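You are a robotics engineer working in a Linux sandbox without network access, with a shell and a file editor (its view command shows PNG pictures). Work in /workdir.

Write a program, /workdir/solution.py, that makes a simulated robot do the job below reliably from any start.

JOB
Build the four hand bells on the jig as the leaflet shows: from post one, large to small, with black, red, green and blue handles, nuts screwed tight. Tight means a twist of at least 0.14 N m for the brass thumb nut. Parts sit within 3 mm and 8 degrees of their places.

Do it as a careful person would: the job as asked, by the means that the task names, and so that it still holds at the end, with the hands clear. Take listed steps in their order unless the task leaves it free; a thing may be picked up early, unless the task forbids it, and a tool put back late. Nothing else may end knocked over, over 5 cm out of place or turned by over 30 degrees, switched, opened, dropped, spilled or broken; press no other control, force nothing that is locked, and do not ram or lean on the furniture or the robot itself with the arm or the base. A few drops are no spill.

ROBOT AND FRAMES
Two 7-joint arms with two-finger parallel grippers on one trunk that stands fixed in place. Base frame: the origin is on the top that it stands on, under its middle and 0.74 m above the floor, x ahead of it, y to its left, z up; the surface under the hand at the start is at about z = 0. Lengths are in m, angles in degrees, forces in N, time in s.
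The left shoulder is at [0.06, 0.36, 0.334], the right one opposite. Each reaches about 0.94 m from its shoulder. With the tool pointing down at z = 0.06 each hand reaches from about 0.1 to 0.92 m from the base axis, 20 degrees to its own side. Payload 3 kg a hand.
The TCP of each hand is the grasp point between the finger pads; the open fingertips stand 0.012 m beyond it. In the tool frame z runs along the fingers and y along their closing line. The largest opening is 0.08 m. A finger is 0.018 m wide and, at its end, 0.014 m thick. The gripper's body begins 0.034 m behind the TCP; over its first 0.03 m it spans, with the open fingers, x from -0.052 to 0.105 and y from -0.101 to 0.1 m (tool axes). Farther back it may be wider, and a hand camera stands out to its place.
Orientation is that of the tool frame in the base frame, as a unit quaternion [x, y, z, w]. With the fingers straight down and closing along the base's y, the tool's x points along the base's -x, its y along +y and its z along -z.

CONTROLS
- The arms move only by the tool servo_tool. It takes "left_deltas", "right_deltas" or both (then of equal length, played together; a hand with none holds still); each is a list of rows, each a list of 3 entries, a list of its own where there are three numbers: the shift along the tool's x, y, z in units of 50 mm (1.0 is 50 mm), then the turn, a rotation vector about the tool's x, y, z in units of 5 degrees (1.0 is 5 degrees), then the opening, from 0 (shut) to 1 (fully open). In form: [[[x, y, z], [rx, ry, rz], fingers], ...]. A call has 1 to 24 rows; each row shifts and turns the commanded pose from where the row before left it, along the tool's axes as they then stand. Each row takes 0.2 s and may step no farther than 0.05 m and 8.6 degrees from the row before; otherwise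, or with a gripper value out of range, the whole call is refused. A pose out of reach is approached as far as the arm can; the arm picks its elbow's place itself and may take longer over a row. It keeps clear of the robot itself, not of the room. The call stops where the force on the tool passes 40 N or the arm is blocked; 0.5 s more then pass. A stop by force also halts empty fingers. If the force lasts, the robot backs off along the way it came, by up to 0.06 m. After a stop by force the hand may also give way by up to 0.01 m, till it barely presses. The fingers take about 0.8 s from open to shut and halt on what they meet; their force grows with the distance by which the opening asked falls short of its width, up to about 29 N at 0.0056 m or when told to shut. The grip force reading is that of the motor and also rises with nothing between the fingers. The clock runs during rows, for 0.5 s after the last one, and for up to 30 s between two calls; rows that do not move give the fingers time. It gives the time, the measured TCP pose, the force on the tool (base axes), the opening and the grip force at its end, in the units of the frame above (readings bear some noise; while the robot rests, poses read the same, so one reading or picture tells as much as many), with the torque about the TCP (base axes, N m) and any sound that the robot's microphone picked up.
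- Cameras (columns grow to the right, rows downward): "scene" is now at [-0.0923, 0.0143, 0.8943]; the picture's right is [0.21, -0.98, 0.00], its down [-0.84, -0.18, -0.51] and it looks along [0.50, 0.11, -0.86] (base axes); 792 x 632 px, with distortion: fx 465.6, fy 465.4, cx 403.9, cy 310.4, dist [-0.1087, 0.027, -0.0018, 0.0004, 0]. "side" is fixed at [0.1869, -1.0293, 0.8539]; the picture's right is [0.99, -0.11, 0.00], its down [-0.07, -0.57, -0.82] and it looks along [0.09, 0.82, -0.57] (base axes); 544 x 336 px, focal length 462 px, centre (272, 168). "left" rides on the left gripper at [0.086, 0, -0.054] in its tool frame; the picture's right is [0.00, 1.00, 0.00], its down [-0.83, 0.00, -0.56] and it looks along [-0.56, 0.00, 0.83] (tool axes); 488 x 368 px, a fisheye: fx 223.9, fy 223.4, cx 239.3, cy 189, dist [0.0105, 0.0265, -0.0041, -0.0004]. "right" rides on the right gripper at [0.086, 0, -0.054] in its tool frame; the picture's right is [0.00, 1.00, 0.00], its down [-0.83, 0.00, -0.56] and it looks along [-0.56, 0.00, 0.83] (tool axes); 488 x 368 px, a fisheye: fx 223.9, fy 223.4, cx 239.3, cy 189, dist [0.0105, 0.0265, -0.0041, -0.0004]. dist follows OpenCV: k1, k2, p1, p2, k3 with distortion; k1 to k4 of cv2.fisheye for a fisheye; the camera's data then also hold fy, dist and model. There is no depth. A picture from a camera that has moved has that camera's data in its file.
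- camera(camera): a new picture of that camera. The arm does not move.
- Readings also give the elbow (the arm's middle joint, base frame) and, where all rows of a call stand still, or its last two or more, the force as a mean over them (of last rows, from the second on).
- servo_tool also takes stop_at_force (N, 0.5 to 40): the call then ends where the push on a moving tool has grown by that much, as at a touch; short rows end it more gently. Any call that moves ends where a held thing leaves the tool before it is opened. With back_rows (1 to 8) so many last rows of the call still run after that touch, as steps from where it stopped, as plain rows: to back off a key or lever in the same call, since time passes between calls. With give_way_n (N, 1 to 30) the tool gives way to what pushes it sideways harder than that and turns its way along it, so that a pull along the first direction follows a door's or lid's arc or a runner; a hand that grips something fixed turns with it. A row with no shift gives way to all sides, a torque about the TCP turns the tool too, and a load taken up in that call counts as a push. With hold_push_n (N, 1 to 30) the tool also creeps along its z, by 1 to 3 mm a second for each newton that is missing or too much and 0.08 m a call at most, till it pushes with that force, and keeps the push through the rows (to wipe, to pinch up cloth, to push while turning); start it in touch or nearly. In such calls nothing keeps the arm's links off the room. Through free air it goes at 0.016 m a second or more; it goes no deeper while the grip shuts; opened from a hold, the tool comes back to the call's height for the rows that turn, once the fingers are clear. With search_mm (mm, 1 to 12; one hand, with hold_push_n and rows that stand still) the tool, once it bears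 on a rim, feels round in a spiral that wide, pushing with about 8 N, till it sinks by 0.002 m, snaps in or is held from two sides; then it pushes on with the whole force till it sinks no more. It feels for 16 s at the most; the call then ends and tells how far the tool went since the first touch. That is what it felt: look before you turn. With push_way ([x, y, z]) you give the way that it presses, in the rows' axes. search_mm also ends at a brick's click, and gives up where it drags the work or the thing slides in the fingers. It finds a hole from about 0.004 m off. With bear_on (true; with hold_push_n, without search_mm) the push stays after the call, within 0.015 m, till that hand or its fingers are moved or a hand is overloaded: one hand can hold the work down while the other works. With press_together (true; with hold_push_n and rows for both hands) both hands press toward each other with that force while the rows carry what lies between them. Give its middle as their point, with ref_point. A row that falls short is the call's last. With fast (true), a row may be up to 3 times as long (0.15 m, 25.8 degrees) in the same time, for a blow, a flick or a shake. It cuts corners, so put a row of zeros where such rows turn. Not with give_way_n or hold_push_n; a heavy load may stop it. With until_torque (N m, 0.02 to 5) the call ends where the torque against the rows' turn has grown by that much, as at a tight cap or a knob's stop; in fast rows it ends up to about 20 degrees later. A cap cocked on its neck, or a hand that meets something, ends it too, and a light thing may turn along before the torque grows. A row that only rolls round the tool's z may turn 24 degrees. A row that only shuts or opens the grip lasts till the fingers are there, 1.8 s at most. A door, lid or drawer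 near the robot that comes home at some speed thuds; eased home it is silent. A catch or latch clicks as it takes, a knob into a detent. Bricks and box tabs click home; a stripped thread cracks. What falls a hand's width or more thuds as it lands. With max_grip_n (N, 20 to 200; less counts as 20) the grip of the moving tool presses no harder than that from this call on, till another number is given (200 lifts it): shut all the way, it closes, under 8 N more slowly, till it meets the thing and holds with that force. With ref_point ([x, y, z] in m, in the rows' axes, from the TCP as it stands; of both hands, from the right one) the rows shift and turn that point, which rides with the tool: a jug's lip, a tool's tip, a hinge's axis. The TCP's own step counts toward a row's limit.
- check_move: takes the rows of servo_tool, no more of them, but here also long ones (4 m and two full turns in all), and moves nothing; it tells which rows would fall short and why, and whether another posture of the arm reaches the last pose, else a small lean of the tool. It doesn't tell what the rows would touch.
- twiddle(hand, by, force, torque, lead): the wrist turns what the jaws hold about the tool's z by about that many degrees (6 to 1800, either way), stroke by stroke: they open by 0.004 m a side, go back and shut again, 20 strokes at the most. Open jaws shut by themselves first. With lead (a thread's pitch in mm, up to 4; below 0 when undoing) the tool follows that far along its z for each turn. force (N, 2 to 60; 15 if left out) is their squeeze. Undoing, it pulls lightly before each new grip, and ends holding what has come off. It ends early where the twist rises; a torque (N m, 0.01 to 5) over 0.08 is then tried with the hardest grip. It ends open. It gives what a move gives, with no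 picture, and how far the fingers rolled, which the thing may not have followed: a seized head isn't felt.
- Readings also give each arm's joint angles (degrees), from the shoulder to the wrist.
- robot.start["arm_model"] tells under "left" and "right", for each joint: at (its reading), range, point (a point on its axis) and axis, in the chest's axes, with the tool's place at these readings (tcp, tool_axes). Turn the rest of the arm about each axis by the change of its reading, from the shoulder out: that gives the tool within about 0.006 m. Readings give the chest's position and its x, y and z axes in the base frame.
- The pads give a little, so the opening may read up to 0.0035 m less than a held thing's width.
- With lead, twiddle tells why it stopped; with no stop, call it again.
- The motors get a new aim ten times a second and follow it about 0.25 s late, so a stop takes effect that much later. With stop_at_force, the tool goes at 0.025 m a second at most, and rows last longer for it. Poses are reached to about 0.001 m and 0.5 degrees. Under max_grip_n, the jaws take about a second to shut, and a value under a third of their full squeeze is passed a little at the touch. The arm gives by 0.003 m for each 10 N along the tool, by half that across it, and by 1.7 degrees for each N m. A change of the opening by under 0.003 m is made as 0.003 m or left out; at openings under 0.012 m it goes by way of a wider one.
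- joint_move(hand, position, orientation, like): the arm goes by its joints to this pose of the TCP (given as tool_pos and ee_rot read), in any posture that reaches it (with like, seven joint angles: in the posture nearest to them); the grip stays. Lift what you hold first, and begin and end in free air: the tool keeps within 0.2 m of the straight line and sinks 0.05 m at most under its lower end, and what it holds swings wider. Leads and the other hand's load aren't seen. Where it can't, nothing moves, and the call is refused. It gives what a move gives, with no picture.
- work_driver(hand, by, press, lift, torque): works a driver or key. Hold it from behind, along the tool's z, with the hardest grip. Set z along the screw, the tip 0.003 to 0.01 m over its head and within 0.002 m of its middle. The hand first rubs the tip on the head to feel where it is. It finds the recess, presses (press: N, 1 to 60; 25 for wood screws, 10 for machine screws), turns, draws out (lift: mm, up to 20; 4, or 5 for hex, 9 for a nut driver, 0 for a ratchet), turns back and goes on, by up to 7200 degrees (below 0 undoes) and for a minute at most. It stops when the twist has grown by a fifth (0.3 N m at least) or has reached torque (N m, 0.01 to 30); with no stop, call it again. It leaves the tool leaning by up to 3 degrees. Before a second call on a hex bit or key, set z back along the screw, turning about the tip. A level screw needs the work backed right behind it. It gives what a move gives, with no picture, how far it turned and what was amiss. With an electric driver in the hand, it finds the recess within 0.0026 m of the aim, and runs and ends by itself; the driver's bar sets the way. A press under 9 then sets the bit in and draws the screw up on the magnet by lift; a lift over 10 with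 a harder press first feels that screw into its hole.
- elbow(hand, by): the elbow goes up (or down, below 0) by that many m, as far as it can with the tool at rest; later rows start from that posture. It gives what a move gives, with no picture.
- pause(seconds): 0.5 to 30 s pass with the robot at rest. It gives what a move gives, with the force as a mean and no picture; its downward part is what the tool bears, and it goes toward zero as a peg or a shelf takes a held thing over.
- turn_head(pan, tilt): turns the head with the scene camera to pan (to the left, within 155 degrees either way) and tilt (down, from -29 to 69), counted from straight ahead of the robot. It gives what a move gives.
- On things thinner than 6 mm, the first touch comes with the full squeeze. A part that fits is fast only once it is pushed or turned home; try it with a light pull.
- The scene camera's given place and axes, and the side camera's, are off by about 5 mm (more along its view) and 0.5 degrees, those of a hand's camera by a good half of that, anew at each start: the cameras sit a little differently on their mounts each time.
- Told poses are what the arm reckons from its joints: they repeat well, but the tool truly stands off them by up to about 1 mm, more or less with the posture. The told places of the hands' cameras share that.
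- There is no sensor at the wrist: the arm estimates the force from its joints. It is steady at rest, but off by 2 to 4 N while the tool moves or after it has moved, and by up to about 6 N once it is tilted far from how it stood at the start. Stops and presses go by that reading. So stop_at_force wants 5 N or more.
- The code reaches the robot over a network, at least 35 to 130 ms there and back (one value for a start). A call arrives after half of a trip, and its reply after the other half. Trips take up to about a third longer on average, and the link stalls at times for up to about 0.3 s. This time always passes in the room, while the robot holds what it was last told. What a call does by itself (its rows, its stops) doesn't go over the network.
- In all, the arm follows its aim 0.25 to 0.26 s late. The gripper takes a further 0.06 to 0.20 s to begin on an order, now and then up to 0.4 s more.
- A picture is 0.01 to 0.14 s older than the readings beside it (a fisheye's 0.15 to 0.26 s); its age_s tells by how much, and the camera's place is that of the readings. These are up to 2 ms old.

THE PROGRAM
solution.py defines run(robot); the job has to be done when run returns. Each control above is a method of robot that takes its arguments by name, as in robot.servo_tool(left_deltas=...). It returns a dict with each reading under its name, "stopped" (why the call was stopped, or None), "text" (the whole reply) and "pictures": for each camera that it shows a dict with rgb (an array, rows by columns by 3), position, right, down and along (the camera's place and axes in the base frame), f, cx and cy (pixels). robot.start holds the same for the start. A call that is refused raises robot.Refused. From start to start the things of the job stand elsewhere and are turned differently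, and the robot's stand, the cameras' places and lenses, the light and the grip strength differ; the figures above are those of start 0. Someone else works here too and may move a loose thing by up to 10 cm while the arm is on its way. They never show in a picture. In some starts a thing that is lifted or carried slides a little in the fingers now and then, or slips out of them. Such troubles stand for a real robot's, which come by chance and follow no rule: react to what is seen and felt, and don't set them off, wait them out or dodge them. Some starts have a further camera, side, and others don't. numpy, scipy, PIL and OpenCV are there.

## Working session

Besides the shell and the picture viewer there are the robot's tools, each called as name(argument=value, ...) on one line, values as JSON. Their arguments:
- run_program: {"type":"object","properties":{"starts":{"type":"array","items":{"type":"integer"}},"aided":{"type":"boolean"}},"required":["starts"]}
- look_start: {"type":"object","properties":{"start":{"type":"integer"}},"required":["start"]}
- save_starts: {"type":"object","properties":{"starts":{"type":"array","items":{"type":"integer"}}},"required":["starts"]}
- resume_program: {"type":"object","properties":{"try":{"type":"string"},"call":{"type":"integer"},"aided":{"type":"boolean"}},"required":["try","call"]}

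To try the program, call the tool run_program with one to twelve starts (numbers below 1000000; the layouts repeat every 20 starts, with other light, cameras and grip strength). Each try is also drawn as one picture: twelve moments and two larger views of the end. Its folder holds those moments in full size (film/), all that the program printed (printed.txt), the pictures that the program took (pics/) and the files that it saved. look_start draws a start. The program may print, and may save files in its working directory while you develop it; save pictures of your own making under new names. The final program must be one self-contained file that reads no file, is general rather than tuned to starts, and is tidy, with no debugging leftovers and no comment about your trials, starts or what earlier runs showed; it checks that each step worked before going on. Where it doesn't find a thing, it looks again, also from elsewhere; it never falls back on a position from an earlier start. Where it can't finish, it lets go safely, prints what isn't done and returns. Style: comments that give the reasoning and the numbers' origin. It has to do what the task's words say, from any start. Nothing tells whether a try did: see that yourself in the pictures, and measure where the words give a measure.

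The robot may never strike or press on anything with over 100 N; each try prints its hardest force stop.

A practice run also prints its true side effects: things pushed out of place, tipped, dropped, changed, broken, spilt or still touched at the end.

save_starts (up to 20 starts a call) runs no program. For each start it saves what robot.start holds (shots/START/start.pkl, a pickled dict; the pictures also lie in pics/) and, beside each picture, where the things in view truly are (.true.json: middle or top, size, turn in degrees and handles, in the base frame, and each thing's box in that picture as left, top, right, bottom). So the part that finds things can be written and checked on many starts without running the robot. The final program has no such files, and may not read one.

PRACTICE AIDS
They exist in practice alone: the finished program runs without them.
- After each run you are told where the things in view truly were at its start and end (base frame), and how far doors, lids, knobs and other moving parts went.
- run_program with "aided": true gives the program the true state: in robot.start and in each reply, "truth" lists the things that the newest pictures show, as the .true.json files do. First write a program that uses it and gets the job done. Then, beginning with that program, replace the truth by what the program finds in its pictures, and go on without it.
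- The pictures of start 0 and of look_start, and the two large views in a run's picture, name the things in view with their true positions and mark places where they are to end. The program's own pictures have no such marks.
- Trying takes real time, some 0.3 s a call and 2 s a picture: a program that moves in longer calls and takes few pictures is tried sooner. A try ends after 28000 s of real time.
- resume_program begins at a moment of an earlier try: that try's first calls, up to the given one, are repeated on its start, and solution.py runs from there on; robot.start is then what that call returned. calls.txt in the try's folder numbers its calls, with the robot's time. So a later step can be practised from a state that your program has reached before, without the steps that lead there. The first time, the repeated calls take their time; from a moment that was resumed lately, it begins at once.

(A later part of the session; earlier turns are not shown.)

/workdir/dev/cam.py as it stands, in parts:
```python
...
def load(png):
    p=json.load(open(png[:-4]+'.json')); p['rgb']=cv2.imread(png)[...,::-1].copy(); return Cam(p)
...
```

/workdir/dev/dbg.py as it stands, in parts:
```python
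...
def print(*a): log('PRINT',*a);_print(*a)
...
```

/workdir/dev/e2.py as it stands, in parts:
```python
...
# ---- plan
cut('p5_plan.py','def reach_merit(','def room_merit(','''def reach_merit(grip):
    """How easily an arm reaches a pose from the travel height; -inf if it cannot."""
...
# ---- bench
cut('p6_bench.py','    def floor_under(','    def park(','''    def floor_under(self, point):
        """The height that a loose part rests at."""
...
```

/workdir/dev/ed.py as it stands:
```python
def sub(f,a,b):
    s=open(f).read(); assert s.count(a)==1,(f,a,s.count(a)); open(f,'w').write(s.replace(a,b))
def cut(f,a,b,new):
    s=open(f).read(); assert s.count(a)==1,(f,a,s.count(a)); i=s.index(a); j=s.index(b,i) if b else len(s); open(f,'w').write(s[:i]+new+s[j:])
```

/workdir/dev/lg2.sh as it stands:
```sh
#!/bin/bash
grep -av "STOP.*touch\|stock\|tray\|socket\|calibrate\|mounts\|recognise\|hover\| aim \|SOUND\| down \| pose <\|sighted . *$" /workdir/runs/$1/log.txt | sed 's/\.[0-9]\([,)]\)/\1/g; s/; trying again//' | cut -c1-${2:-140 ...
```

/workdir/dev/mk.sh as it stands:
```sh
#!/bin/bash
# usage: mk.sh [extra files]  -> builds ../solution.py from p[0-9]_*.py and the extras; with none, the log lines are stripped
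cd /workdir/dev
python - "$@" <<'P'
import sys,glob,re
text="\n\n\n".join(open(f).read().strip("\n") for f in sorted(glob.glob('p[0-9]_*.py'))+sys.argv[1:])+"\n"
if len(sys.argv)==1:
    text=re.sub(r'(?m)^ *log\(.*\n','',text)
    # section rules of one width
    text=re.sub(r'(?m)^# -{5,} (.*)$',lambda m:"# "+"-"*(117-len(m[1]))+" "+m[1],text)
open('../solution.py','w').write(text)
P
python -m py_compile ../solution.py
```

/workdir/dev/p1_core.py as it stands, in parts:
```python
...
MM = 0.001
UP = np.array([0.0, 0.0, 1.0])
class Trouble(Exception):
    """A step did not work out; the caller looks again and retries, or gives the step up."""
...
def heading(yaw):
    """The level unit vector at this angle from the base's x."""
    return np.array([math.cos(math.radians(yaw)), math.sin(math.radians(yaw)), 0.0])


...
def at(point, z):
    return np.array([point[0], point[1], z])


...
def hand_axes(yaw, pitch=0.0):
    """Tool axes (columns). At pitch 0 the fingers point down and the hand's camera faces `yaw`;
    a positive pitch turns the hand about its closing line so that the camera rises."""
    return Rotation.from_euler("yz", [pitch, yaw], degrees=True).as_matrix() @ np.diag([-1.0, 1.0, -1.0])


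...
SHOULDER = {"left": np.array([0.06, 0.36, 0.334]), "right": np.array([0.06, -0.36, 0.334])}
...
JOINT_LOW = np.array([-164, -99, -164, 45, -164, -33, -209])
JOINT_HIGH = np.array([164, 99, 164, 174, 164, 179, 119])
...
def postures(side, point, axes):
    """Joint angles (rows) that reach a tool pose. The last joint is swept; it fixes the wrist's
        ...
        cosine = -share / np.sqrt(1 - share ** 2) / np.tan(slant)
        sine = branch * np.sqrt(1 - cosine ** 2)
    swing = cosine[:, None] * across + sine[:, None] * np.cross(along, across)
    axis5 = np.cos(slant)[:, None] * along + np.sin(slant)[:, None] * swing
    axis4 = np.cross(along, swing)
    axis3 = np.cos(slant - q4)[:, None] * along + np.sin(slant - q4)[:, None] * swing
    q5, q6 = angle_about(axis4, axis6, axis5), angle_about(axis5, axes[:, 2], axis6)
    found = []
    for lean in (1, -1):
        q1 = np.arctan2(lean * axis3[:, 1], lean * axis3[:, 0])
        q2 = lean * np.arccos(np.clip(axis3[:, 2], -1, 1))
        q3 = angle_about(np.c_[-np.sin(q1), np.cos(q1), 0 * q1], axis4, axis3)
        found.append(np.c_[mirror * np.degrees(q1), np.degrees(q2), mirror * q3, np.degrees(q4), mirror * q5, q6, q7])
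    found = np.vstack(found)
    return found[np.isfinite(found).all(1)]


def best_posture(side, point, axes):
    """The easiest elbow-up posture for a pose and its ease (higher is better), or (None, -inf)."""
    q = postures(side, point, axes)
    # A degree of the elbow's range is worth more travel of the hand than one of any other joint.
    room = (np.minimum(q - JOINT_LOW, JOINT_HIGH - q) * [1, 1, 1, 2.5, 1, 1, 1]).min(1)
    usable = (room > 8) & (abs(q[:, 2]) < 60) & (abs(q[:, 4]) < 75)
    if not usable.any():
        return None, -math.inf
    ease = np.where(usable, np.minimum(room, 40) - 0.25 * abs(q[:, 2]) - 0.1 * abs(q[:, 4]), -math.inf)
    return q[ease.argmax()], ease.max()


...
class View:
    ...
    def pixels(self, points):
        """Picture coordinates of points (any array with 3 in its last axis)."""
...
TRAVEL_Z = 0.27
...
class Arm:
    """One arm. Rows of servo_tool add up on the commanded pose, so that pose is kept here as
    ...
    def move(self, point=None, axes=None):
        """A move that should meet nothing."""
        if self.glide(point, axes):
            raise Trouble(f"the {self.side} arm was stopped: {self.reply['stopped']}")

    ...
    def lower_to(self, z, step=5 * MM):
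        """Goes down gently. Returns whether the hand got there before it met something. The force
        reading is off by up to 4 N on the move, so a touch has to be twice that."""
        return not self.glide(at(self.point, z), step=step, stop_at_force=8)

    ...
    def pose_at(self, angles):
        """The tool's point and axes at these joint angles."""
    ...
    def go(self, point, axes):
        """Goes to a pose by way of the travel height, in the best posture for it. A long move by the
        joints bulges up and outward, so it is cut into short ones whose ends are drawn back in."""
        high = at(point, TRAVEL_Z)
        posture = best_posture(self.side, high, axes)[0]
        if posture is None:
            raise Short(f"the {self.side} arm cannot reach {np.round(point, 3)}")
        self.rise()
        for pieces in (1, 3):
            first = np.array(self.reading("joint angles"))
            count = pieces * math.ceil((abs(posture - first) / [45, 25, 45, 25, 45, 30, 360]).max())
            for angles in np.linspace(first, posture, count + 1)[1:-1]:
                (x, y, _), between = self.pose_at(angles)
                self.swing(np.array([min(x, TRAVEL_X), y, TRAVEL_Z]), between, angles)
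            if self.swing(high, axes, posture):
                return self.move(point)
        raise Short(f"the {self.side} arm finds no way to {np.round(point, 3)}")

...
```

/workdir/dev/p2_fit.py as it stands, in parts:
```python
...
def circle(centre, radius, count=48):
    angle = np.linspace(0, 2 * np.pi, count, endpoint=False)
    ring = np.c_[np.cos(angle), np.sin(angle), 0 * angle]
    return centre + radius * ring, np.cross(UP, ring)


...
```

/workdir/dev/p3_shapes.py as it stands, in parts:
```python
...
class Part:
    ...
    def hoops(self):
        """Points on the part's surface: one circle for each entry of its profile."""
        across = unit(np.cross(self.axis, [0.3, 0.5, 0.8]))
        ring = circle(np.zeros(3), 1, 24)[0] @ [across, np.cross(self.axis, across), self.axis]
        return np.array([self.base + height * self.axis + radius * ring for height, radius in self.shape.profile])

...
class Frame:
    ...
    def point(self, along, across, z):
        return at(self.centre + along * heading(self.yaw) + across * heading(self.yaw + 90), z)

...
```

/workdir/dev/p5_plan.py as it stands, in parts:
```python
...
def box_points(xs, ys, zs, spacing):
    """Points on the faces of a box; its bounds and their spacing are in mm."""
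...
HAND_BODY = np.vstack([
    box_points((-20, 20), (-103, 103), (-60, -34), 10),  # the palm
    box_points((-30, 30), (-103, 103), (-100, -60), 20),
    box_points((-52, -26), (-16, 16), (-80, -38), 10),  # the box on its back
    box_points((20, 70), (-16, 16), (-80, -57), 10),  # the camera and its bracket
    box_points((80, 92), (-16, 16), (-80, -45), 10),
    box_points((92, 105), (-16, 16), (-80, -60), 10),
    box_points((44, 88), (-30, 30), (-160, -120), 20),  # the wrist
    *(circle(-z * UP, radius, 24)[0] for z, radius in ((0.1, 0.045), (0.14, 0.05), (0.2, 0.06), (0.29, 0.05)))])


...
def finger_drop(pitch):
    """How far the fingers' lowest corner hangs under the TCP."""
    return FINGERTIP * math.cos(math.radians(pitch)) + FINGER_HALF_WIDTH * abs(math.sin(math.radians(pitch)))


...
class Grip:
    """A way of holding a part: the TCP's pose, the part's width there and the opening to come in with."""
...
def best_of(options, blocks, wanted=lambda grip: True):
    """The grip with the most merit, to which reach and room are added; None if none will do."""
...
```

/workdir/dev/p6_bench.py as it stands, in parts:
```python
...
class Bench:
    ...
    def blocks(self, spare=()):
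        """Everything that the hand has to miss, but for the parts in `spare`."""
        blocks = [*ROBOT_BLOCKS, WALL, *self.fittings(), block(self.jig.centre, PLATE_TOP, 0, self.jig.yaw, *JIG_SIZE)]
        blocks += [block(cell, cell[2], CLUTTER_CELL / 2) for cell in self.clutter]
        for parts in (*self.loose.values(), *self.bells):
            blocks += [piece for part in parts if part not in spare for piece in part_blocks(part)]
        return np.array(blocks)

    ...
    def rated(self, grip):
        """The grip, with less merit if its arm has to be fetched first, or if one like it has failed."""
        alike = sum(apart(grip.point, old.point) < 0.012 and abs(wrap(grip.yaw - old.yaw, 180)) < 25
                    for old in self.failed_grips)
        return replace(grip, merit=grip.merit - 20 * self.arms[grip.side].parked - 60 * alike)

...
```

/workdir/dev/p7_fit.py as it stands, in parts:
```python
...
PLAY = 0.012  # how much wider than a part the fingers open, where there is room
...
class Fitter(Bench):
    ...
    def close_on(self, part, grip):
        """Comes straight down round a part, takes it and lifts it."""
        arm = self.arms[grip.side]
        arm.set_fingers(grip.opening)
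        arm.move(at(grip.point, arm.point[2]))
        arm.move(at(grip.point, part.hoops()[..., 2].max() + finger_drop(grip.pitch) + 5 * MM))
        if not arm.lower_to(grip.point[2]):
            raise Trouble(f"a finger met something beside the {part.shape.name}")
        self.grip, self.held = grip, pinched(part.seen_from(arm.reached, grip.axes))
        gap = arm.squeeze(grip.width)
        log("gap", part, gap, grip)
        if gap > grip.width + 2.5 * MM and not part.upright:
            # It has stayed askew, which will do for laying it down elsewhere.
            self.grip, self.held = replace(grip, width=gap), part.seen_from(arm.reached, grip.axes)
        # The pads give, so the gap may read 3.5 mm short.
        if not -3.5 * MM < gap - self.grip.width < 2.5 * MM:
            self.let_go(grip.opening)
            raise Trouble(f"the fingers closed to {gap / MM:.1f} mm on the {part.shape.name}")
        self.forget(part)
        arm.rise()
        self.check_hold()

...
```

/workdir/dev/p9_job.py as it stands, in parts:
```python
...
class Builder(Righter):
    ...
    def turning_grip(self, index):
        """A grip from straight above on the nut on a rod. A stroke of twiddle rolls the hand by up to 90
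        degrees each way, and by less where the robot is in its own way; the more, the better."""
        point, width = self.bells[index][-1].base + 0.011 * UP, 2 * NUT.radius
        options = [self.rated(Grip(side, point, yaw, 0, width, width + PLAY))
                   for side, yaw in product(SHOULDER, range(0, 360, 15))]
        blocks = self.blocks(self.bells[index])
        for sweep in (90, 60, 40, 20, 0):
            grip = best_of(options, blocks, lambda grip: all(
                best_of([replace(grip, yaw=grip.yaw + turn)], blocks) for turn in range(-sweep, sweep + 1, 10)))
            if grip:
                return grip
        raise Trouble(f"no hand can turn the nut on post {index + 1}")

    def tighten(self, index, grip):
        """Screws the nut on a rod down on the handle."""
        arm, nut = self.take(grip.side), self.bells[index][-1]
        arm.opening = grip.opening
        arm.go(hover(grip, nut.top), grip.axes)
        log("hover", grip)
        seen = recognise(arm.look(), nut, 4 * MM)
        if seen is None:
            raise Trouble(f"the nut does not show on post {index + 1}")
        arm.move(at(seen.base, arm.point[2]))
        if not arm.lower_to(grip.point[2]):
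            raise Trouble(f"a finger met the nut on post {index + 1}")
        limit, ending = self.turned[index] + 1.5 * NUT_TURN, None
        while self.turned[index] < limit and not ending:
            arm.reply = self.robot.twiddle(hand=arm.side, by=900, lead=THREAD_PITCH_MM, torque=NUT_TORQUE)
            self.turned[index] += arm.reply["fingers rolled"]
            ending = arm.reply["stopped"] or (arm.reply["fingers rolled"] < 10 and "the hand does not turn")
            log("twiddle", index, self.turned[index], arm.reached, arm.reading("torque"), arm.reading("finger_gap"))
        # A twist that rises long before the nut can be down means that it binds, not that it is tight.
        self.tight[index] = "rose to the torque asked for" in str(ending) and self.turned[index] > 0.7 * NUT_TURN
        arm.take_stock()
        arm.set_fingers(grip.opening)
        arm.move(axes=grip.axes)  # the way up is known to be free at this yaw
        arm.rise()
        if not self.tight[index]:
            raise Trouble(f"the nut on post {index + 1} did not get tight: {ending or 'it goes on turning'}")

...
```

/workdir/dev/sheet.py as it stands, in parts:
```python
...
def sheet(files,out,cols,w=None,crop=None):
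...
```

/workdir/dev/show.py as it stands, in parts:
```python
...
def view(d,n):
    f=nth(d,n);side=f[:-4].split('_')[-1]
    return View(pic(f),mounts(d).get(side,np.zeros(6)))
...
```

```bash
cd /workdir/dev; mkdir -p old/v9; cp p*.py old/v9/; cat > e1.py <<'E'
from ed import *
cut('p1_core.py','''    for lean in (1, -1):
        q1 =''','''        q3 = angle_about''','''    for lean in (1, -1):
        # Within 4 degrees of upright, the first and third joints turn alike; the first then takes it all.
        q1 = np.where(axis3[:, 2] > math.cos(math.radians(4)), np.arctan2(-axis4[:, 0], axis4[:, 1]),
                      np.arctan2(lean * axis3[:, 1], lean * axis3[:, 0]))
        q2 = np.arctan2(axis3[:, 0] * np.cos(q1) + axis3[:, 1] * np.sin(q1), axis3[:, 2])
''')
cut('p1_core.py','def best_posture(side, point, axes):','''    ease = np.where''','''def best_posture(side, point, axes, slack=0):
    """The easiest elbow-up posture for a pose and its ease (higher is better), or (None, -inf). Plans
    keep a margin in each joint, of which `slack` degrees are given up."""
    q = postures(side, point, axes)
    # A degree of the elbow's range is worth more travel of the hand than one of any other joint.
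    room = (np.minimum(q - JOINT_LOW, JOINT_HIGH - q) * [1, 1, 1, 2.5, 1, 1, 1]).min(1)
    usable = (room > 8 - slack) & (abs(q[:, 2]) < 60 + slack) & (abs(q[:, 4]) < 75 + slack)
    if not usable.any():
        return None, -math.inf
''')
sub('p1_core.py','''        posture = best_posture(self.side, high, axes)[0]
''','''        posture = best_posture(self.side, high, axes, slack=15)[0]  # it was planned to within a centimetre
''')
sub('p5_plan.py','''    box_points((-30, 30), (-103, 103), (-100, -60), 20),
''','''    box_points((-34, 34), (-103, 103), (-130, -60), 12),  # its back, up to the cable's plug
''')
sub('p5_plan.py','''    box_points((44, 88), (-30, 30), (-160, -120), 20),  # the wrist
    *(circle(-z * UP, radius, 24)[0] for z, radius in ((0.1, 0.045), (0.14, 0.05), (0.2, 0.06), (0.29, 0.05)))])
''','''    box_points((44, 88), (-30, 30), (-160, -120), 12),  # the wrist
    *(circle(-z * UP, 0.055, 28)[0] for z in (0.14, 0.155, 0.17, 0.185, 0.2, 0.29))])
''')
sub('p6_bench.py','- 60 * alike)','- 60 * alike ** 2)')
sub('p7_fit.py','''        arm.move(at(grip.point, part.hoops()[..., 2].max() + finger_drop(grip.pitch) + 5 * MM))
        if not arm.lower_to(grip.point[2]):
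            raise Trouble(f"a finger met something beside the {part.shape.name}")
''','''        if not arm.lower_to(grip.point[2]):
            raise Trouble(f"the hand met something on its way down to the {part.shape.name}")
''')
cut('p9_job.py','''        options = [self.rated(Grip(side, point, yaw, 0, width, width + PLAY))''','''    def tighten''','''        blocks = self.blocks(self.bells[index])
        grips = [Grip(side, point, yaw, 0, width, width + PLAY) for side, yaw in product(SHOULDER, range(0, 360, 15))]
        free = {(grip.side, grip.yaw) for grip in grips if best_of([grip], blocks)}
        for grip in grips:
            grip.merit = 2 * min((abs(turn) for turn in range(-105, 106, 15)
                                  if (grip.side, (grip.yaw + turn) % 360) not in free), default=120)
        if grip := best_of(map(self.rated, grips), blocks):
            return grip
        raise Trouble(f"no hand can turn the nut on post {index + 1}")

''')
E
python e1.py; ./mk.sh dbg.py; cat lib.py aims.py | head -60; cat > x.py <<'E'
from lib import *
print(len(HAND_BODY))
for pitch in (0,15,35,-20):
  for yaw in (0,7,100):
    ax=hand_axes(yaw,pitch)
    print(pitch,yaw,' '.join(f"{best_posture('right',SHOULDER['right']*[1,1,0]+r*heading(71)+TRAVEL_Z*UP,ax)[1]:.0f}" for r in np.arange(.40,.64,.006)))
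class R: start=__import__('pickle').load(open('/workdir/shots/0/start.pkl','rb'))
rng=np.random.default_rng(0);worst=0
for s in SHOULDER:
  a=Arm(R,s)
  for i in range(1500):
    p=at(SHOULDER[s]+rng.uniform(.3,.8)*heading(rng.uniform(-70,70)),TRAVEL_Z);ax=hand_axes(rng.uniform(0,360),rng.uniform(-30,45))
    q,e=best_posture(s,p,ax)
    if q is not None:
        pp,aa=a.pose_at(q);worst=max(worst,np.linalg.norm(pp-p))
print(worst)
E
python x.py
```

```text
import glob,json,sys,numpy as np,cv2
np.set_printoptions(precision=2,suppress=True,linewidth=170)
import os
for f in sorted(glob.glob('/workdir/dev/p[0-9]_*.py')): exec(compile(open(f).read(),f,'exec'))
from sheet import sheet
def log(*a): pass
def pic(png):
    p=json.load(open(png[:-4]+'.json')); p['rgb']=cv2.imread(png)[...,::-1].copy(); return p
def survey(d):
    s=json.load(open(d+'/survey.json'));P={}
    for f in sorted(glob.glob(d+'/pics/*.png'))[4:]:
        p=pic(f)
        if 'scene' in f: P['scene']=p;continue
        for t,pos in s['tags']:
            if t not in P and np.allclose(pos,p['position'],atol=2e-4): P[t]=p;break
    return P,s['truth']
def bgr(x): return np.clip(x,0,255).astype(np.uint8)[...,::-1].copy()
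STARTS=(0,3,7,8,12,13,16)
_M={}
def calibrated(s,run='012'):
    d=f'/workdir/runs/{run}_start{s}';P,T=survey(d);A=json.load(open(d+'/survey.json'))['aims'];V={'scene':View(P['scene'])}
    for side,use,off in(('right',('tray0','tray1','digit0'),[85.9,0.3,-54.9]),('left',('cups0','cups1','rod_0'),[86.2,0,-53.6])):
        vs=[View(P[t]) for t in use];v=vs[-1]
        C=np.array([[0,1,0],[-0.826,0,-0.5636],[-0.5636,0,0.826]]);R=v.axes.T@C
        m,e=fit_mount(vs);_M[s,side]=m,e
        for t in P:
            if t!='scene' and (side=='left')==('cup' in t or 'rod' in t): V[t]=View(P[t],m);V[t].tool=V[t].axes.T@C
    return V,T,A
def sideview(v,o,x0,x1,y0,y1,s=8,g=0.7):
    d=np.array(o)-v.eye;d[2]=0;d=unit(d);ex=np.array([d[1],-d[0],0])
    a=np.arange(x0,x1,1/s);b=np.arange(y1,y0,-1/s);A,B=np.meshgrid(a,b)
    im=bgr(255*(v.sample(v.rgb,np.array(o)+(A[...,None]*ex+B[...,None]*UP)*1e-3)/230)**g)
    for x in range(-60,60,5):
        for y in range(0,200,5):
            if x0<=x<x1 and y0<=y<y1:
                cv2.circle(im,(int((x-x0)*s),int((y1-y)*s)),1,(0,0,255) if x else (255,255,0),-1)
                if y%10==0: cv2.putText(im,str(y),(0,int((y1-y)*s)+4),0,0.4,(0,0,255))
    return im
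from show import *
import re
SH={s.name:s for s in [ROD,*CUPS,FERRULE,*HANDLES,NUT]}
def vec(s): return np.array([float(x) for x in s.split(',')])*MM
def aims(d):
    L=open(f'/workdir/runs/{d}/log.txt').read().split('\n');out=[];bells=[[] for _ in range(4)]
    for i,l in enumerate(L):
        m=re.match(r'c\d+ p\d+ gap (.*?)@\((.*?)\) [\d.]+ <(.) \((.*?)\) y(-?\d+) p(-?\d+)',l)
        if m: shape=SH[m[1]];held=Part(shape,vec(m[2]),UP).seen_from(vec(m[4]),hand_axes(int(m[5]),int(m[6])));pitch=int(m[6])
        m=re.match(r'c\d+ p\d+ pose <(.) \((.*?)\) y(-?\d+) p(-?\d+)',l)
        if m: yaw=int(m[3])
        m=re.match(r'c\d+ p(\d+) aim (\d) \((.*?)\) \((.*?)\) ([\d.]+)',l)
        if m:
            v=view(d,int(m[1]));t=View(v.picture);axes=t.axes.T@CAMERA_AXES
            left=nth(d,int(m[1])).endswith('left.png')
            point=t.eye-axes@(np.array([86.2,0,-53.6] if left else [85.9,0.3,-54.9])*MM)
            pk=[]
            for k in L[i+1:]:
                if ' peck ' in k: pk.append(k.split(' peck ')[1])
                elif ' STOP ' not in k: break
            out.append(dict(d=d,n=int(m[1]),v=v,held=held,part=held.carried(point,axes),yaw=yaw,pitch=pitch,index=int(m[2]),exp=vec(m[3]),shift=vec(m[4]),pecks=pk,point=point,axes=axes))
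    return out
1408
0 0 39 39 39 39 39 39 39 39 39 39 38 38 38 38 38 37 37 40 40 40 40 40 40 40 40 36 37 37 38 38 38 38 38 38 38 39 39 39 39 39
0 7 40 40 40 40 40 40 40 40 40 40 40 40 40 40 40 40 40 40 40 40 40 40 40 40 40 40 40 40 40 40 40 40 40 40 40 40 40 40 40 40
0 100 40 40 40 40 40 40 40 40 40 40 40 40 40 40 40 40 40 40 40 40 40 40 40 40 40 40 40 40 40 40 40 40 40 40 40 40 40 40 40 40
15 0 37 37 37 37 37 37 37 37 37 37 36 36 36 36 38 38 38 39 39 39 38 38 37 37 37 37 37 36 36 36 36 36 37 37 37 37 38 38 38 38
15 7 37 37 37 37 37 37 37 37 37 37 37 37 36 39 39 39 39 39 39 39 39 37 37 37 37 37 37 37 36 36 36 37 37 37 37 38 38 38 38 38
15 100 39 39 39 39 39 39 39 39 39 39 39 39 40 40 40 40 39 39 38 38 38 38 38 38 38 38 38 38 38 38 38 38 38 38 38 38 38 38 38 38
35 0 37 36 36 35 34 33 32 37 37 37 37 37 37 37 37 36 37 36 35 35 34 34 34 34 35 35 36 36 37 37 36 36 35 35 36 36 36 37 37 37
35 7 35 35 35 35 35 37 37 37 38 37 37 37 37 31 31 33 34 35 35 36 37 37 37 36 36 36 35 35 36 36 36 37 37 37 37 36 36 36 36 36
35 100 39 39 39 39 39 32 33 34 35 36 37 37 37 38 38 38 38 39 39 38 38 38 38 38 38 37 37 37 37 38 38 38 38 38 38 39 38 38 38 37
-20 0 31 30 30 30 29 29 28 28 27 27 26 26 25 25 22 22 22 22 22 22 26 26 26 26 26 26 26 21 22 23 24 24 25 25 25 27 27 28 28 29
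-20 7 33 33 33 33 32 32 32 31 31 30 30 30 29 28 28 27 27 26 26 25 32 32 32 32 32 31 31 31 30 30 31 31 31 31 31 32 32 32 33 33
-20 100 27 30 32 35 38 38 38 38 38 38 38 38 38 38 38 38 38 38 38 37 37 37 36 38 38 38 39 39 39 38 38 35 36 37 37 37 38 38 38 38
0.006316016226041865
```

run_program(starts=[29,30,31,32], aided=true)

```text
start 29: the program ran to its end; ended at 2029 s after 885 calls; force stops 0; side effects: none; picture: runs/037_start29/film.png
truly, at the start (base frame, m): hand bell jig middle [0.295, 0.19, 0.035], turned -90.0 degrees; clapper rod middle [0.431, 0.562, 0.078], turned -91.0 degrees; bell cup middle [0.359, 0.467, 0.031], turned -54.0 degrees; copper ferrule middle [0.36, -0.093, 0.011], turned 179.0 degrees; black bell handle middle [0.371, -0.145, 0.032], turned 103.0 degrees; clapper rod middle [0.43, 0.512, 0.078], turned -91.0 degrees; bell cup middle [0.241, 0.561, 0.029], turned -32.0 degrees; copper ferrule middle [0.323, -0.037, 0.011], turned 165.0 degrees; red bell handle middle [0.43, 0.006, 0.026], turned -171.0 degrees; clapper rod middle [0.429, 0.462, 0.078], turned -91.0 degrees; bell cup middle [0.328, 0.566, 0.027], turned 4.0 degrees; copper ferrule middle [0.325, -0.148, 0.011], turned 90.0 degrees; green bell handle middle [0.366, -0.199, 0.032], turned -135.0 degrees; clapper rod middle [0.429, 0.412, 0.078], turned -91.0 degrees; bell cup middle [0.259, 0.441, 0.025], turned 89.0 degrees; copper ferrule middle [0.244, -0.149, 0.011], turned -109.0 degrees
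truly, at the end (base frame, m): hand bell jig middle [0.295, 0.19, 0.035], turned -90.0 degrees; clapper rod middle [0.295, 0.073, 0.102], turned -94.0 degrees; bell cup middle [0.295, 0.308, 0.05], turned -125.0 degrees; copper ferrule middle [0.295, 0.229, 0.08], turned -161.0 degrees; black bell handle middle [0.295, 0.308, 0.111], turned -140.0 degrees; clapper rod middle [0.295, 0.151, 0.102], turned -95.0 degrees; bell cup middle [0.295, 0.23, 0.052], turned 158.0 degrees; copper ferrule middle [0.296, 0.073, 0.08], turned -109.0 degrees; red bell handle middle [0.294, 0.229, 0.111], turned -21.0 degrees; clapper rod middle [0.295, 0.229, 0.102], turned -5.0 degrees; bell cup middle [0.296, 0.151, 0.054], turned -157.0 degrees; copper ferrule middle [0.294, 0.307, 0.08], turned 72.0 degrees; green bell handle middle [0.294, 0.151, 0.111], turned 58.0 degrees; clapper rod middle [0.295, 0.307, 0.102], turned -4.0 degrees; bell cup middle [0.295, 0.073, 0.056], turned -99.0 degrees; copper ferrule middle [0.294, 0.151, 0.08], turned 133.0 degrees
Setback: the hand met something on its way down to the ferrule
All four bells are built and their nuts are tight.

start 30: the program ran to its end; ended at 2944 s after 1460 calls; force stops 0; side effects: none; picture: runs/037_start30/film.png
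truly, at the start (base frame, m): hand bell jig middle [0.225, 0.089, 0.035], turned -64.0 degrees; clapper rod middle [0.43, 0.47, 0.078], turned -90.0 degrees; bell cup middle [0.343, 0.373, 0.031], turned -163.0 degrees; copper ferrule middle [0.312, -0.127, 0.011], turned 39.0 degrees; black bell handle middle [0.235, -0.202, 0.032], turned -95.0 degrees; clapper rod middle [0.43, 0.42, 0.078], turned -90.0 degrees; bell cup middle [0.253, 0.415, 0.029], turned -14.0 degrees; copper ferrule middle [0.325, -0.196, 0.011], turned 90.0 degrees; red bell handle middle [0.395, -0.144, 0.032], turned 90.0 degrees; clapper rod middle [0.43, 0.37, 0.078], turned -90.0 degrees; bell cup middle [0.348, 0.463, 0.027], turned -114.0 degrees; copper ferrule middle [0.337, -0.281, 0.011], turned -14.0 degrees; green bell handle middle [0.382, -0.294, 0.032], turned 164.0 degrees; clapper rod middle [0.43, 0.32, 0.078], turned -90.0 degrees; bell cup middle [0.26, 0.347, 0.025], turned 90.0 degrees; copper ferrule middle [0.295, -0.289, 0.011], turned 160.0 degrees
truly, at the end (base frame, m): hand bell jig middle [0.225, 0.089, 0.035], turned -64.0 degrees; clapper rod middle [0.277, -0.016, 0.102], turned -68.0 degrees; bell cup middle [0.173, 0.194, 0.05], turned -157.0 degrees; copper ferrule middle [0.173, 0.194, 0.08], turned -170.0 degrees; black bell handle middle [0.173, 0.195, 0.111], turned 162.0 degrees; clapper rod middle [0.242, 0.054, 0.102], turned 26.0 degrees; bell cup middle [0.208, 0.124, 0.052], turned -32.0 degrees; copper ferrule middle [0.243, 0.054, 0.08], turned 105.0 degrees; red bell handle middle [0.208, 0.123, 0.111], turned -45.0 degrees; clapper rod middle [0.208, 0.124, 0.102], turned -69.0 degrees; bell cup middle [0.242, 0.054, 0.055], turned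 170.0 degrees; copper ferrule middle [0.277, -0.016, 0.08], turned 135.0 degrees; green bell handle middle [0.196, 0.086, 0.032], turned 61.0 degrees; clapper rod middle [0.173, 0.194, 0.102], turned -69.0 degrees; bell cup middle [0.277, -0.016, 0.056], turned 2.0 degrees; copper ferrule middle [0.207, 0.124, 0.08], turned 161.0 degrees
Setback: the right arm was stopped: stopped in row 5 (right hand): the held thing left the tool; the commanded pose is now the measured one
Setback: the green handle does not show on post 3
Setback: the green handle does not show on post 3
Setback: no green handle is to be seen within reach
Setback: no green handle is to be seen within reach
Not done: bell 3 lacks: green handle, nut

start 31: the program ran to its end; ended at 1834 s after 793 calls; force stops 0; side effects: none; picture: runs/037_start31/film.png
truly, at the start (base frame, m): hand bell jig middle [0.295, 0.19, 0.035], turned -90.0 degrees; clapper rod middle [0.408, 0.601, 0.078], turned -79.0 degrees; bell cup middle [0.329, 0.47, 0.031], turned -113.0 degrees; copper ferrule middle [0.294, -0.051, 0.011], turned -85.0 degrees; black bell handle middle [0.39, -0.163, 0.032], turned -28.0 degrees; clapper rod middle [0.417, 0.552, 0.078], turned -79.0 degrees; bell cup middle [0.242, 0.564, 0.029], turned 73.0 degrees; copper ferrule middle [0.224, 0.041, 0.005], turned 154.0 degrees; red bell handle middle [0.395, -0.044, 0.032], turned 90.0 degrees; clapper rod middle [0.426, 0.503, 0.078], turned -79.0 degrees; bell cup middle [0.35, 0.583, 0.027], turned -132.0 degrees; copper ferrule middle [0.407, 0.008, 0.005], turned 32.0 degrees; green bell handle middle [0.395, -0.2, 0.032], turned 90.0 degrees; clapper rod middle [0.436, 0.454, 0.078], turned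 -79.0 degrees; bell cup middle [0.235, 0.46, 0.025], turned -121.0 degrees; copper ferrule middle [0.205, -0.113, 0.005], turned 34.0 degrees
truly, at the end (base frame, m): hand bell jig middle [0.295, 0.19, 0.035], turned -90.0 degrees; clapper rod middle [0.295, 0.073, 0.102], turned -95.0 degrees; bell cup middle [0.295, 0.307, 0.051], turned -122.0 degrees; copper ferrule middle [0.295, 0.15, 0.08], turned -134.0 degrees; black bell handle middle [0.295, 0.306, 0.111], turned 174.0 degrees; clapper rod middle [0.295, 0.151, 0.102], turned -94.0 degrees; bell cup middle [0.294, 0.228, 0.052], turned 16.0 degrees; copper ferrule middle [0.295, 0.228, 0.08], turned 170.0 degrees; red bell handle middle [0.295, 0.23, 0.111], turned 13.0 degrees; clapper rod middle [0.295, 0.229, 0.102], turned -5.0 degrees; bell cup middle [0.295, 0.152, 0.054], turned 170.0 degrees; copper ferrule middle [0.295, 0.073, 0.08], turned 23.0 degrees; green bell handle middle [0.295, 0.151, 0.111], turned 22.0 degrees; clapper rod middle [0.295, 0.307, 0.102], turned -5.0 degrees; bell cup middle [0.295, 0.073, 0.056], turned -164.0 degrees; copper ferrule middle [0.295, 0.307, 0.08], turned 67.0 degrees
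All four bells are built and their nuts are tight.

start 32: the program ran to its end; ended at 2458 s after 1067 calls; force stops 0; side effects: none; picture: runs/037_start32/film.png
truly, at the start (base frame, m): hand bell jig middle [0.295, 0.19, 0.035], turned -90.0 degrees; clapper rod middle [0.43, 0.57, 0.078], turned -90.0 degrees; bell cup middle [0.35, 0.447, 0.031], turned 90.0 degrees; copper ferrule middle [0.349, -0.048, 0.011], turned -106.0 degrees; black bell handle middle [0.205, -0.08, 0.026], turned 123.0 degrees; clapper rod middle [0.43, 0.52, 0.078], turned -90.0 degrees; bell cup middle [0.26, 0.543, 0.029], turned 90.0 degrees; copper ferrule middle [0.301, -0.087, 0.011], turned -105.0 degrees; red bell handle middle [0.444, -0.068, 0.026], turned -85.0 degrees; clapper rod middle [0.43, 0.47, 0.078], turned -90.0 degrees; bell cup middle [0.35, 0.543, 0.027], turned 90.0 degrees; copper ferrule middle [0.42, -0.15, 0.011], turned -1.0 degrees; green bell handle middle [0.348, -0.171, 0.032], turned 167.0 degrees; clapper rod middle [0.43, 0.42, 0.078], turned -90.0 degrees; bell cup middle [0.236, 0.418, 0.025], turned 61.0 degrees; copper ferrule middle [0.447, -0.194, 0.005], turned -24.0 degrees
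truly, at the end (base frame, m): hand bell jig middle [0.295, 0.19, 0.035], turned -90.0 degrees; clapper rod middle [0.295, 0.073, 0.102], turned -95.0 degrees; bell cup middle [0.294, 0.307, 0.05], turned 23.0 degrees; copper ferrule middle [0.294, 0.308, 0.08], turned 157.0 degrees; black bell handle middle [0.295, 0.308, 0.111], turned 159.0 degrees; clapper rod middle [0.295, 0.151, 0.102], turned -4.0 degrees; bell cup middle [0.295, 0.229, 0.052], turned 33.0 degrees; copper ferrule middle [0.294, 0.23, 0.08], turned 169.0 degrees; red bell handle middle [0.295, 0.228, 0.111], turned 135.0 degrees; clapper rod middle [0.295, 0.229, 0.102], turned -4.0 degrees; bell cup middle [0.295, 0.151, 0.054], turned 160.0 degrees; copper ferrule middle [0.295, 0.074, 0.08], turned 35.0 degrees; green bell handle middle [0.294, 0.152, 0.111], turned 25.0 degrees; clapper rod middle [0.295, 0.307, 0.102], turned -5.0 degrees; bell cup middle [0.295, 0.073, 0.056], turned -4.0 degrees; copper ferrule middle [0.294, 0.15, 0.08], turned 73.0 degrees
Setback: the right arm was stopped: stopped (right hand): the held thing left the tool; the commanded pose is now the measured one
Setback: the right arm was stopped: stopped in row 4 (right hand): the held thing left the tool; the commanded pose is now the measured one
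All four bells are built and their nuts are tight.
```

```bash
cd /workdir/dev; ./lg2.sh 037_start30 170 | grep -an "" | sed -n '/green handle/,$p' | awk -F: '$1>0' | grep -a -A70 "chosen green" | head -110
```

```text
74:c649 p96 chosen green handle@(383,-295,6) <r (383,-295,46) y0 p15 o12 m111>
75:c657 p97 gap green handle@(382,-295,6) 0.0220 <r (382,-295,46) y0 p15 o12 m111>
76:c665 p98 peck 0 0 0 (-0,0,-9) 0.0220
77:c670 p99 PRINT Setback: the green handle does not show on post 3
78:c687 p103 sighted 0 green handle@(181,-22,8)ax110/88
79:c707 p106 closely 3 green handle@(181,-22,8)ax110/88 green handle@(181,-23,8)ax112/88 0.6836
80:c707 p106 chosen green handle@(181,-23,8)ax112/88 <l (171,0,13) y397 p0 o46 m13>
81:c715 p106 gap green handle@(181,-23,8)ax112/88 0.0543 <l (171,0,13) y397 p0 o46 m13>
82:c716 p106 set_down <l (340,-177,19) y220 p0 o12 m163> green handle@(330,-153,15)ax-65/88
83:c738 p108 sighted 0 green handle@(331,-154,14)ax-66/88
84:c751 p111 closely 3 green handle@(331,-154,14)ax-66/88 green handle@(330,-154,14)ax-66/88 0.6500
85:c751 p111 chosen green handle@(330,-154,14)ax-66/88 <r (348,-192,22) y114 p-22 o12 m268>
86:c758 p111 gap green handle@(330,-154,14)ax-66/88 0.0201 <r (348,-192,22) y114 p-22 o12 m268>
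87:c759 p111 set_down <r (344,-168,48) y300 p65 o12 m405> green handle@(341,-162,6)
88:c773 p113 sighted 0 green handle@(342,-162,6)
89:c773 p113 chosen green handle@(342,-162,6) <r (342,-162,46) y0 p15 o12 m111>
90:c781 p114 gap green handle@(342,-163,6) 0.0217 <r (342,-163,46) y0 p15 o12 m111>
91:c788 p115 peck 0 0 0 (0,0,-9) 0.0217
92:c793 p116 PRINT Setback: the green handle does not show on post 3
93:c852 p130 sighted 6 green handle@(218,71,30)ax146/88
94:c866 p133 closely 3 green handle@(218,71,30)ax146/88 green handle@(219,71,30)ax148/88 0.4376
95:c866 p133 chosen green handle@(219,71,30)ax148/88 None
96:c906 p140 sighted 10
97:c915 p142 sighted 11
98:c924 p144 sighted 12
99:c932 p146 sighted 13
100:c936 p147 sighted 14
101:c936 p147 PRINT Setback: no green handle is to be seen within reach
102:c950 p149 sighted 1 green handle@(219,71,30)ax148/88
103:c964 p152 closely 3 green handle@(219,71,30)ax148/88 green handle@(219,71,30)ax149/88 0.4412
104:c964 p152 chosen green handle@(219,71,30)ax149/88 None
105:c1047 p169 sighted 10
106:c1056 p171 sighted 11
107:c1065 p173 sighted 12
108:c1073 p175 sighted 13
109:c1077 p176 sighted 14
110:c1077 p176 PRINT Setback: no green handle is to be seen within reach
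111:c1115 p184 sighted 4 blue handle@(447,-114,0)
112:c1127 p187 closely 3 blue handle@(447,-114,0) blue handle@(447,-114,0) 0.5327
113:c1127 p187 chosen blue handle@(447,-114,0) <r (447,-114,40) y15 p-15 o12 m108>
114:c1135 p188 gap blue handle@(447,-114,0) 0.0220 <r (447,-114,40) y15 p-15 o12 m108>
115:c1142 p189 peck 0 0 0 (0,0,-8) 0.0220
116:c1155 p192 sighted 0 nut@(261,-249,6) nut@(277,-156,16)ax90/90 nut@(330,-244,16)ax26/90 nut@(277,-194,16)ax-46/90
117:c1155 p192 chosen nut@(261,-249,6) <l (261,-249,22) y315 p30 o12 m75>
118:c1172 p193 gap nut@(259,-248,6) 0.0198 <l (259,-248,22) y315 p30 o12 m75>
119:c1183 p194 peck 0 0 0 (-0,-0,-5) 0.0198
120:c1203 p196 twiddle 0 900.0000 (174,193,150) [0.12, -0.01, -0.2] 0.0327
121:c1204 p196 twiddle 0 1800.0000 (174,195,148) [0.26, 0.01, -0.26] 0.0327
122:c1205 p196 STOP twiddle the twist at the wrist rose to the torque asked for
123:c1205 p196 twiddle 0 2177.0000 (174,195,148) [-0.03, -0.02, -0.25] 0.0315
124:c1215 p198 sighted 0 nut@(277,-156,16)ax90/90 nut@(276,-194,16)ax-46/90 nut@(330,-243,16)ax24/90
125:c1236 p201 closely 3 nut@(277,-156,16)ax90/90 nut@(276,-156,16)ax86/90 0.5669
126:c1236 p201 chosen nut@(276,-156,16)ax86/90 <l (276,-150,19) y266 p0 o12 m78>
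127:c1243 p201 gap nut@(276,-156,16)ax86/90 0.0198 <l (276,-150,19) y266 p0 o12 m78>
128:c1244 p201 set_down <l (337,-170,19) y120 p0 o12 m163> nut@(334,-166,16)ax-60/90
129:c1264 p203 sighted 0 nut@(276,-194,16)ax-44/90 nut@(330,-243,16)ax26/90 nut@(335,-167,16)ax-62/90
130:c1285 p206 closely 3 nut@(276,-194,16)ax-44/90 nut@(276,-193,16)ax-44/90 0.6000
131:c1285 p206 chosen nut@(276,-193,16)ax-44/90 <l (282,-200,22) y136 p-30 o12 m254>
132:c1293 p206 gap nut@(276,-193,16)ax-44/90 0.0201 <l (282,-200,22) y136 p-30 o12 m254>
133:c1294 p206 set_down <l (273,-282,21) y0 p45 o12 m393> nut@(269,-282,11)ax180/15
134:c1314 p208 sighted 0 nut@(271,-283,6) nut@(330,-244,16)ax26/90 nut@(336,-166,16)ax-64/90
135:c1314 p208 chosen nut@(271,-283,6) <l (271,-283,21) y165 p-15 o12 m91>
136:c1331 p209 gap nut@(270,-282,6) 0.0194 <l (270,-282,21) y165 p-15 o12 m91>
137:c1342 p210 peck 0 0 0 (-0,0,-5) 0.0194
138:c1362 p212 twiddle 1 900.0000 (208,124,148) [0.11, 0.03, -0.12] 0.0319
139:c1363 p212 twiddle 1 1800.0000 (208,124,148) [0.16, 0.02, -0.05] 0.0319
140:c1364 p212 STOP twiddle the twist at the wrist rose to the torque asked for
141:c1364 p212 twiddle 1 2162.0000 (208,124,147) [0.26, 0, -0.15] 0.0323
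142:c1374 p214 sighted 0 nut@(330,-244,16)ax26/90 nut@(335,-166,16)ax-60/90
143:c1394 p217 closely 3 nut@(330,-244,16)ax26/90 nut@(329,-243,16)ax26/90 0.5143
144:c1394 p217 chosen nut@(329,-243,16)ax26/90 <l (336,-240,22) y206 p-22 o12 m249>
145:c1401 p217 gap nut@(329,-243,16)ax26/90 0.0201 <l (336,-240,22) y206 p-22 o12 m249>
146:c1402 p217 set_down <l (287,-277,21) y40 p45 o12 m393> nut@(284,-279,12)ax-140/23
147:c1422 p219 sighted 0 nut@(287,-279,6) nut@(335,-167,16)ax-62/90
148:c1422 p219 chosen nut@(287,-279,6) <r (287,-279,22) y15 p30 o12 m105>
149:c1430 p220 gap nut@(287,-279,6) 0.0198 <r (287,-279,22) y15 p30 o12 m105>
150:c1438 p221 peck 0 0 0 (0,0,-5) 0.0198
151:c1450 p223 twiddle 3 900.0000 (277,-16,150) [0.23, -0, 0.08] 0.0327
152:c1451 p223 twiddle 3 1800.0000 (277,-14,149) [0.34, -0.11, 0.04] 0.0315
153:c1452 p223 STOP twiddle the twist at the wrist rose to the torque asked for
154:c1452 p223 twiddle 3 2162.0000 (277,-14,149) [0.13, 0, -0.17] 0.0319
155:c1460 p223 PRINT Not done: bell 3 lacks: green handle, nut
156:c1460 p223 cpu 330.0302
```

View /workdir/runs/037_start30/film.png

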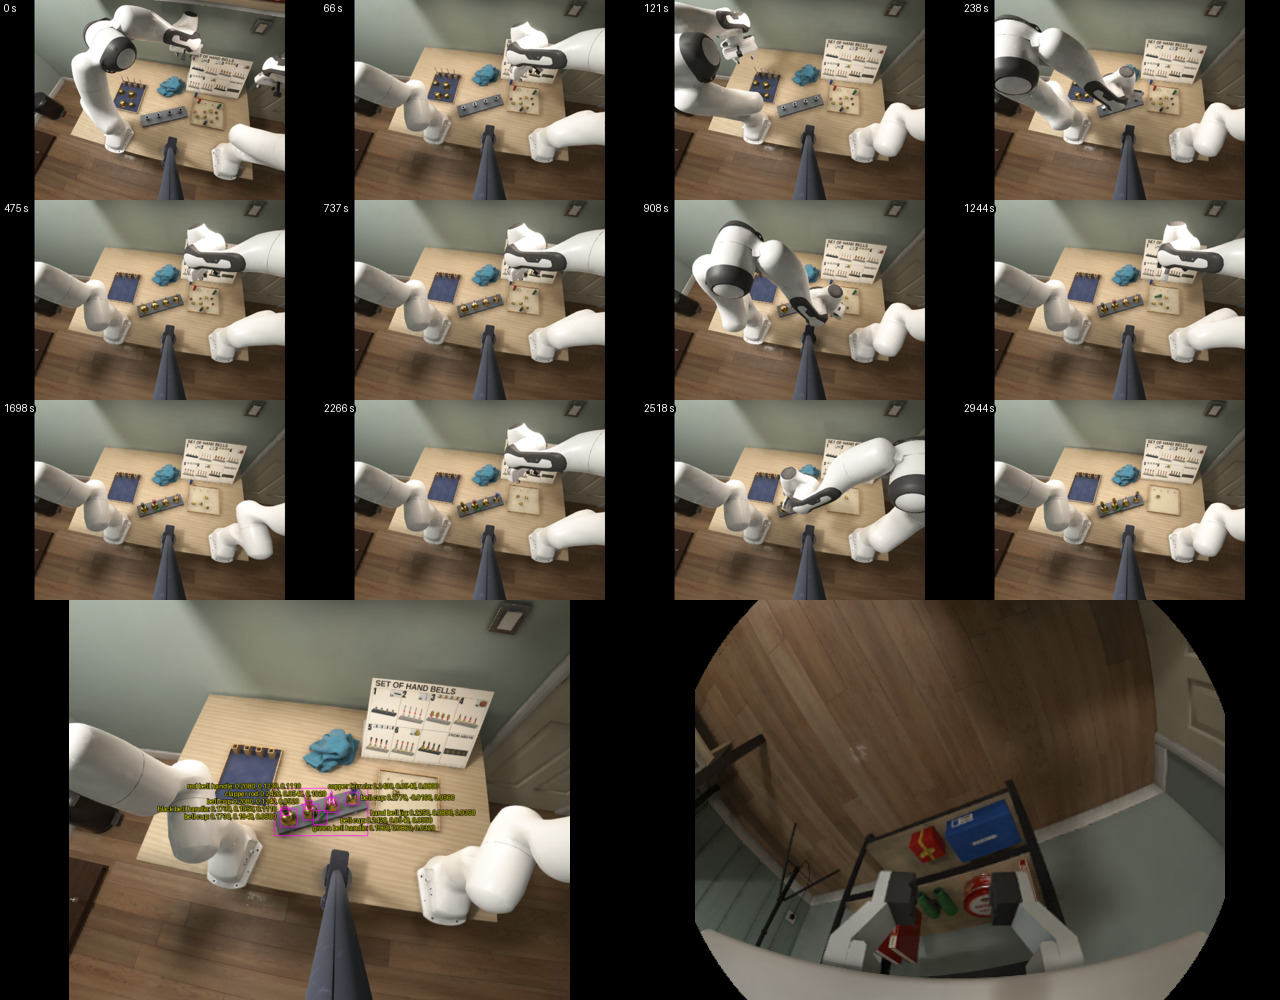

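```bash
cd /workdir/dev; grep -a "^c66[0-9] \|^c670 \|^c78[2-9] \|^c79[0-3] " /workdir/runs/037_start30/log.txt | cut -c1-200; grep -a " aim 2" /workdir/runs/037_start30/log.txt; cat > x.py <<'E'
from aims import *
d='037_start30'
ims=[]
for n in (98,99,115,116):
    v=view(d,n);im=cv2.resize(bgr(v.rgb),None,fx=1.6,fy=1.6,interpolation=cv2.INTER_CUBIC)
    for z in (0.147,0.085): cv2.circle(im,tuple((v.pixels(np.array([.2425,.054,z]))*1.6).round().astype(int)),2,(0,0,255),-1)
    ims.append(im)
sheet(ims,'a.png',2,780)
E
python x.py; grep -n "def fit_tip" -A32 p4_see.py
```

```text
c662 p98 aim 2 (241.5,54.2,147.0) (-7.5,6.4,0.0) 0.4813
c665 p98 peck 0 0 0 (-0.0,0.2,-9.0) 0.0220
c666 p98 STOP servo_tool stopped in row 2 (right hand): touch l
c666 p98 down (-7.1,6.2,52.2)
c670 p99 recognise green handle@(241.5,54.2,85.0) green handle@(242.4,54.5,85.0) 0.3129 0.0000
c670 p99 PRINT Setback: the green handle does not show on post 3
c782 p114 pose <r (241.3,54.2,125.8) y345 p15 o12 m116>
c785 p115 aim 2 (241.5,54.2,147.0) (-7.1,6.7,0.0) 0.4636
c788 p115 peck 0 0 0 (0.6,0.1,-9.4) 0.0217
c789 p115 STOP servo_tool stopped in row 2 (right hand): touch l
c789 p115 down (-6.2,7.8,51.8)
c793 p116 recognise green handle@(241.5,54.2,85.0) green handle@(242.6,54.0,85.0) 0.3337 0.0000
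c793 p116 PRINT Setback: the green handle does not show on post 3
c146 p25 aim 2 (243.3,53.6,70.0) (-2.2,0.5,0.0) 0.8028
c262 p45 aim 2 (241.5,54.2,147.0) (0.3,-0.2,0.0) 0.5455
c409 p65 aim 2 (241.5,54.2,147.0) (0.6,-0.5,0.0) 0.4930
c662 p98 aim 2 (241.5,54.2,147.0) (-7.5,6.4,0.0) 0.4813
c785 p115 aim 2 (241.5,54.2,147.0) (-7.1,6.7,0.0) 0.4636
409:def fit_tip(view, parts, tip):
410-    """The shift from `tip` to where a view shows the tip of a rod that carries these parts, and the
411-    strength of the edges. All of the parts together are not misled by a highlight; but the rod may
412-    lean a little, so the last millimetre is left to what lies nearest to its tip."""
413-    outlines = [part.shape.outline(view, at(tip, part.base[2])) for part in parts[1:] or parts]
414-    shaft = shaft_outline(view, tip, ROD_TIP - (parts[-1].top[2] if len(parts) > 1 else CUP_TOP))
415-    shift, strength = fit_shift([(view, joined(*outlines, shaft))], 6 * MM)
416-    nearest = outlines[-1], shaft, shaft_outline(view, tip, 8 * MM)
417-    return shift + fit_shift([(view, (points + shift, tangents)) for points, tangents in nearest], 1 * MM)[0], strength
418-
419-
420-def recognise(view, part, reach):
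421-    """The standing part as a close view shows it, up to `reach` from where it is expected, or None."""
422-    seen, strength = fit_standing([view], part.shape, part.base, reach)
423-    if part.shape is ROD:
424-        log("recognise", part, seen, strength)
425-        return seen if socket_covered([view], seen.base) and strength > 0.25 else None
426-    crown = seen.base + 0.8 * part.shape.height * UP
427-    share = view.sample(likeness(view, part.shape.colour), level_grid(crown, 0.5 * part.shape.radius, 1 * MM)).mean()
428-    log("recognise", part, seen, strength, share)
429-    # Bright metal may mirror away its colour, but then its edges are sharp.
430-    return seen if strength > 0.3 and (share > 0.25 or (part.shape is FERRULE and strength > 0.6)) else None
```

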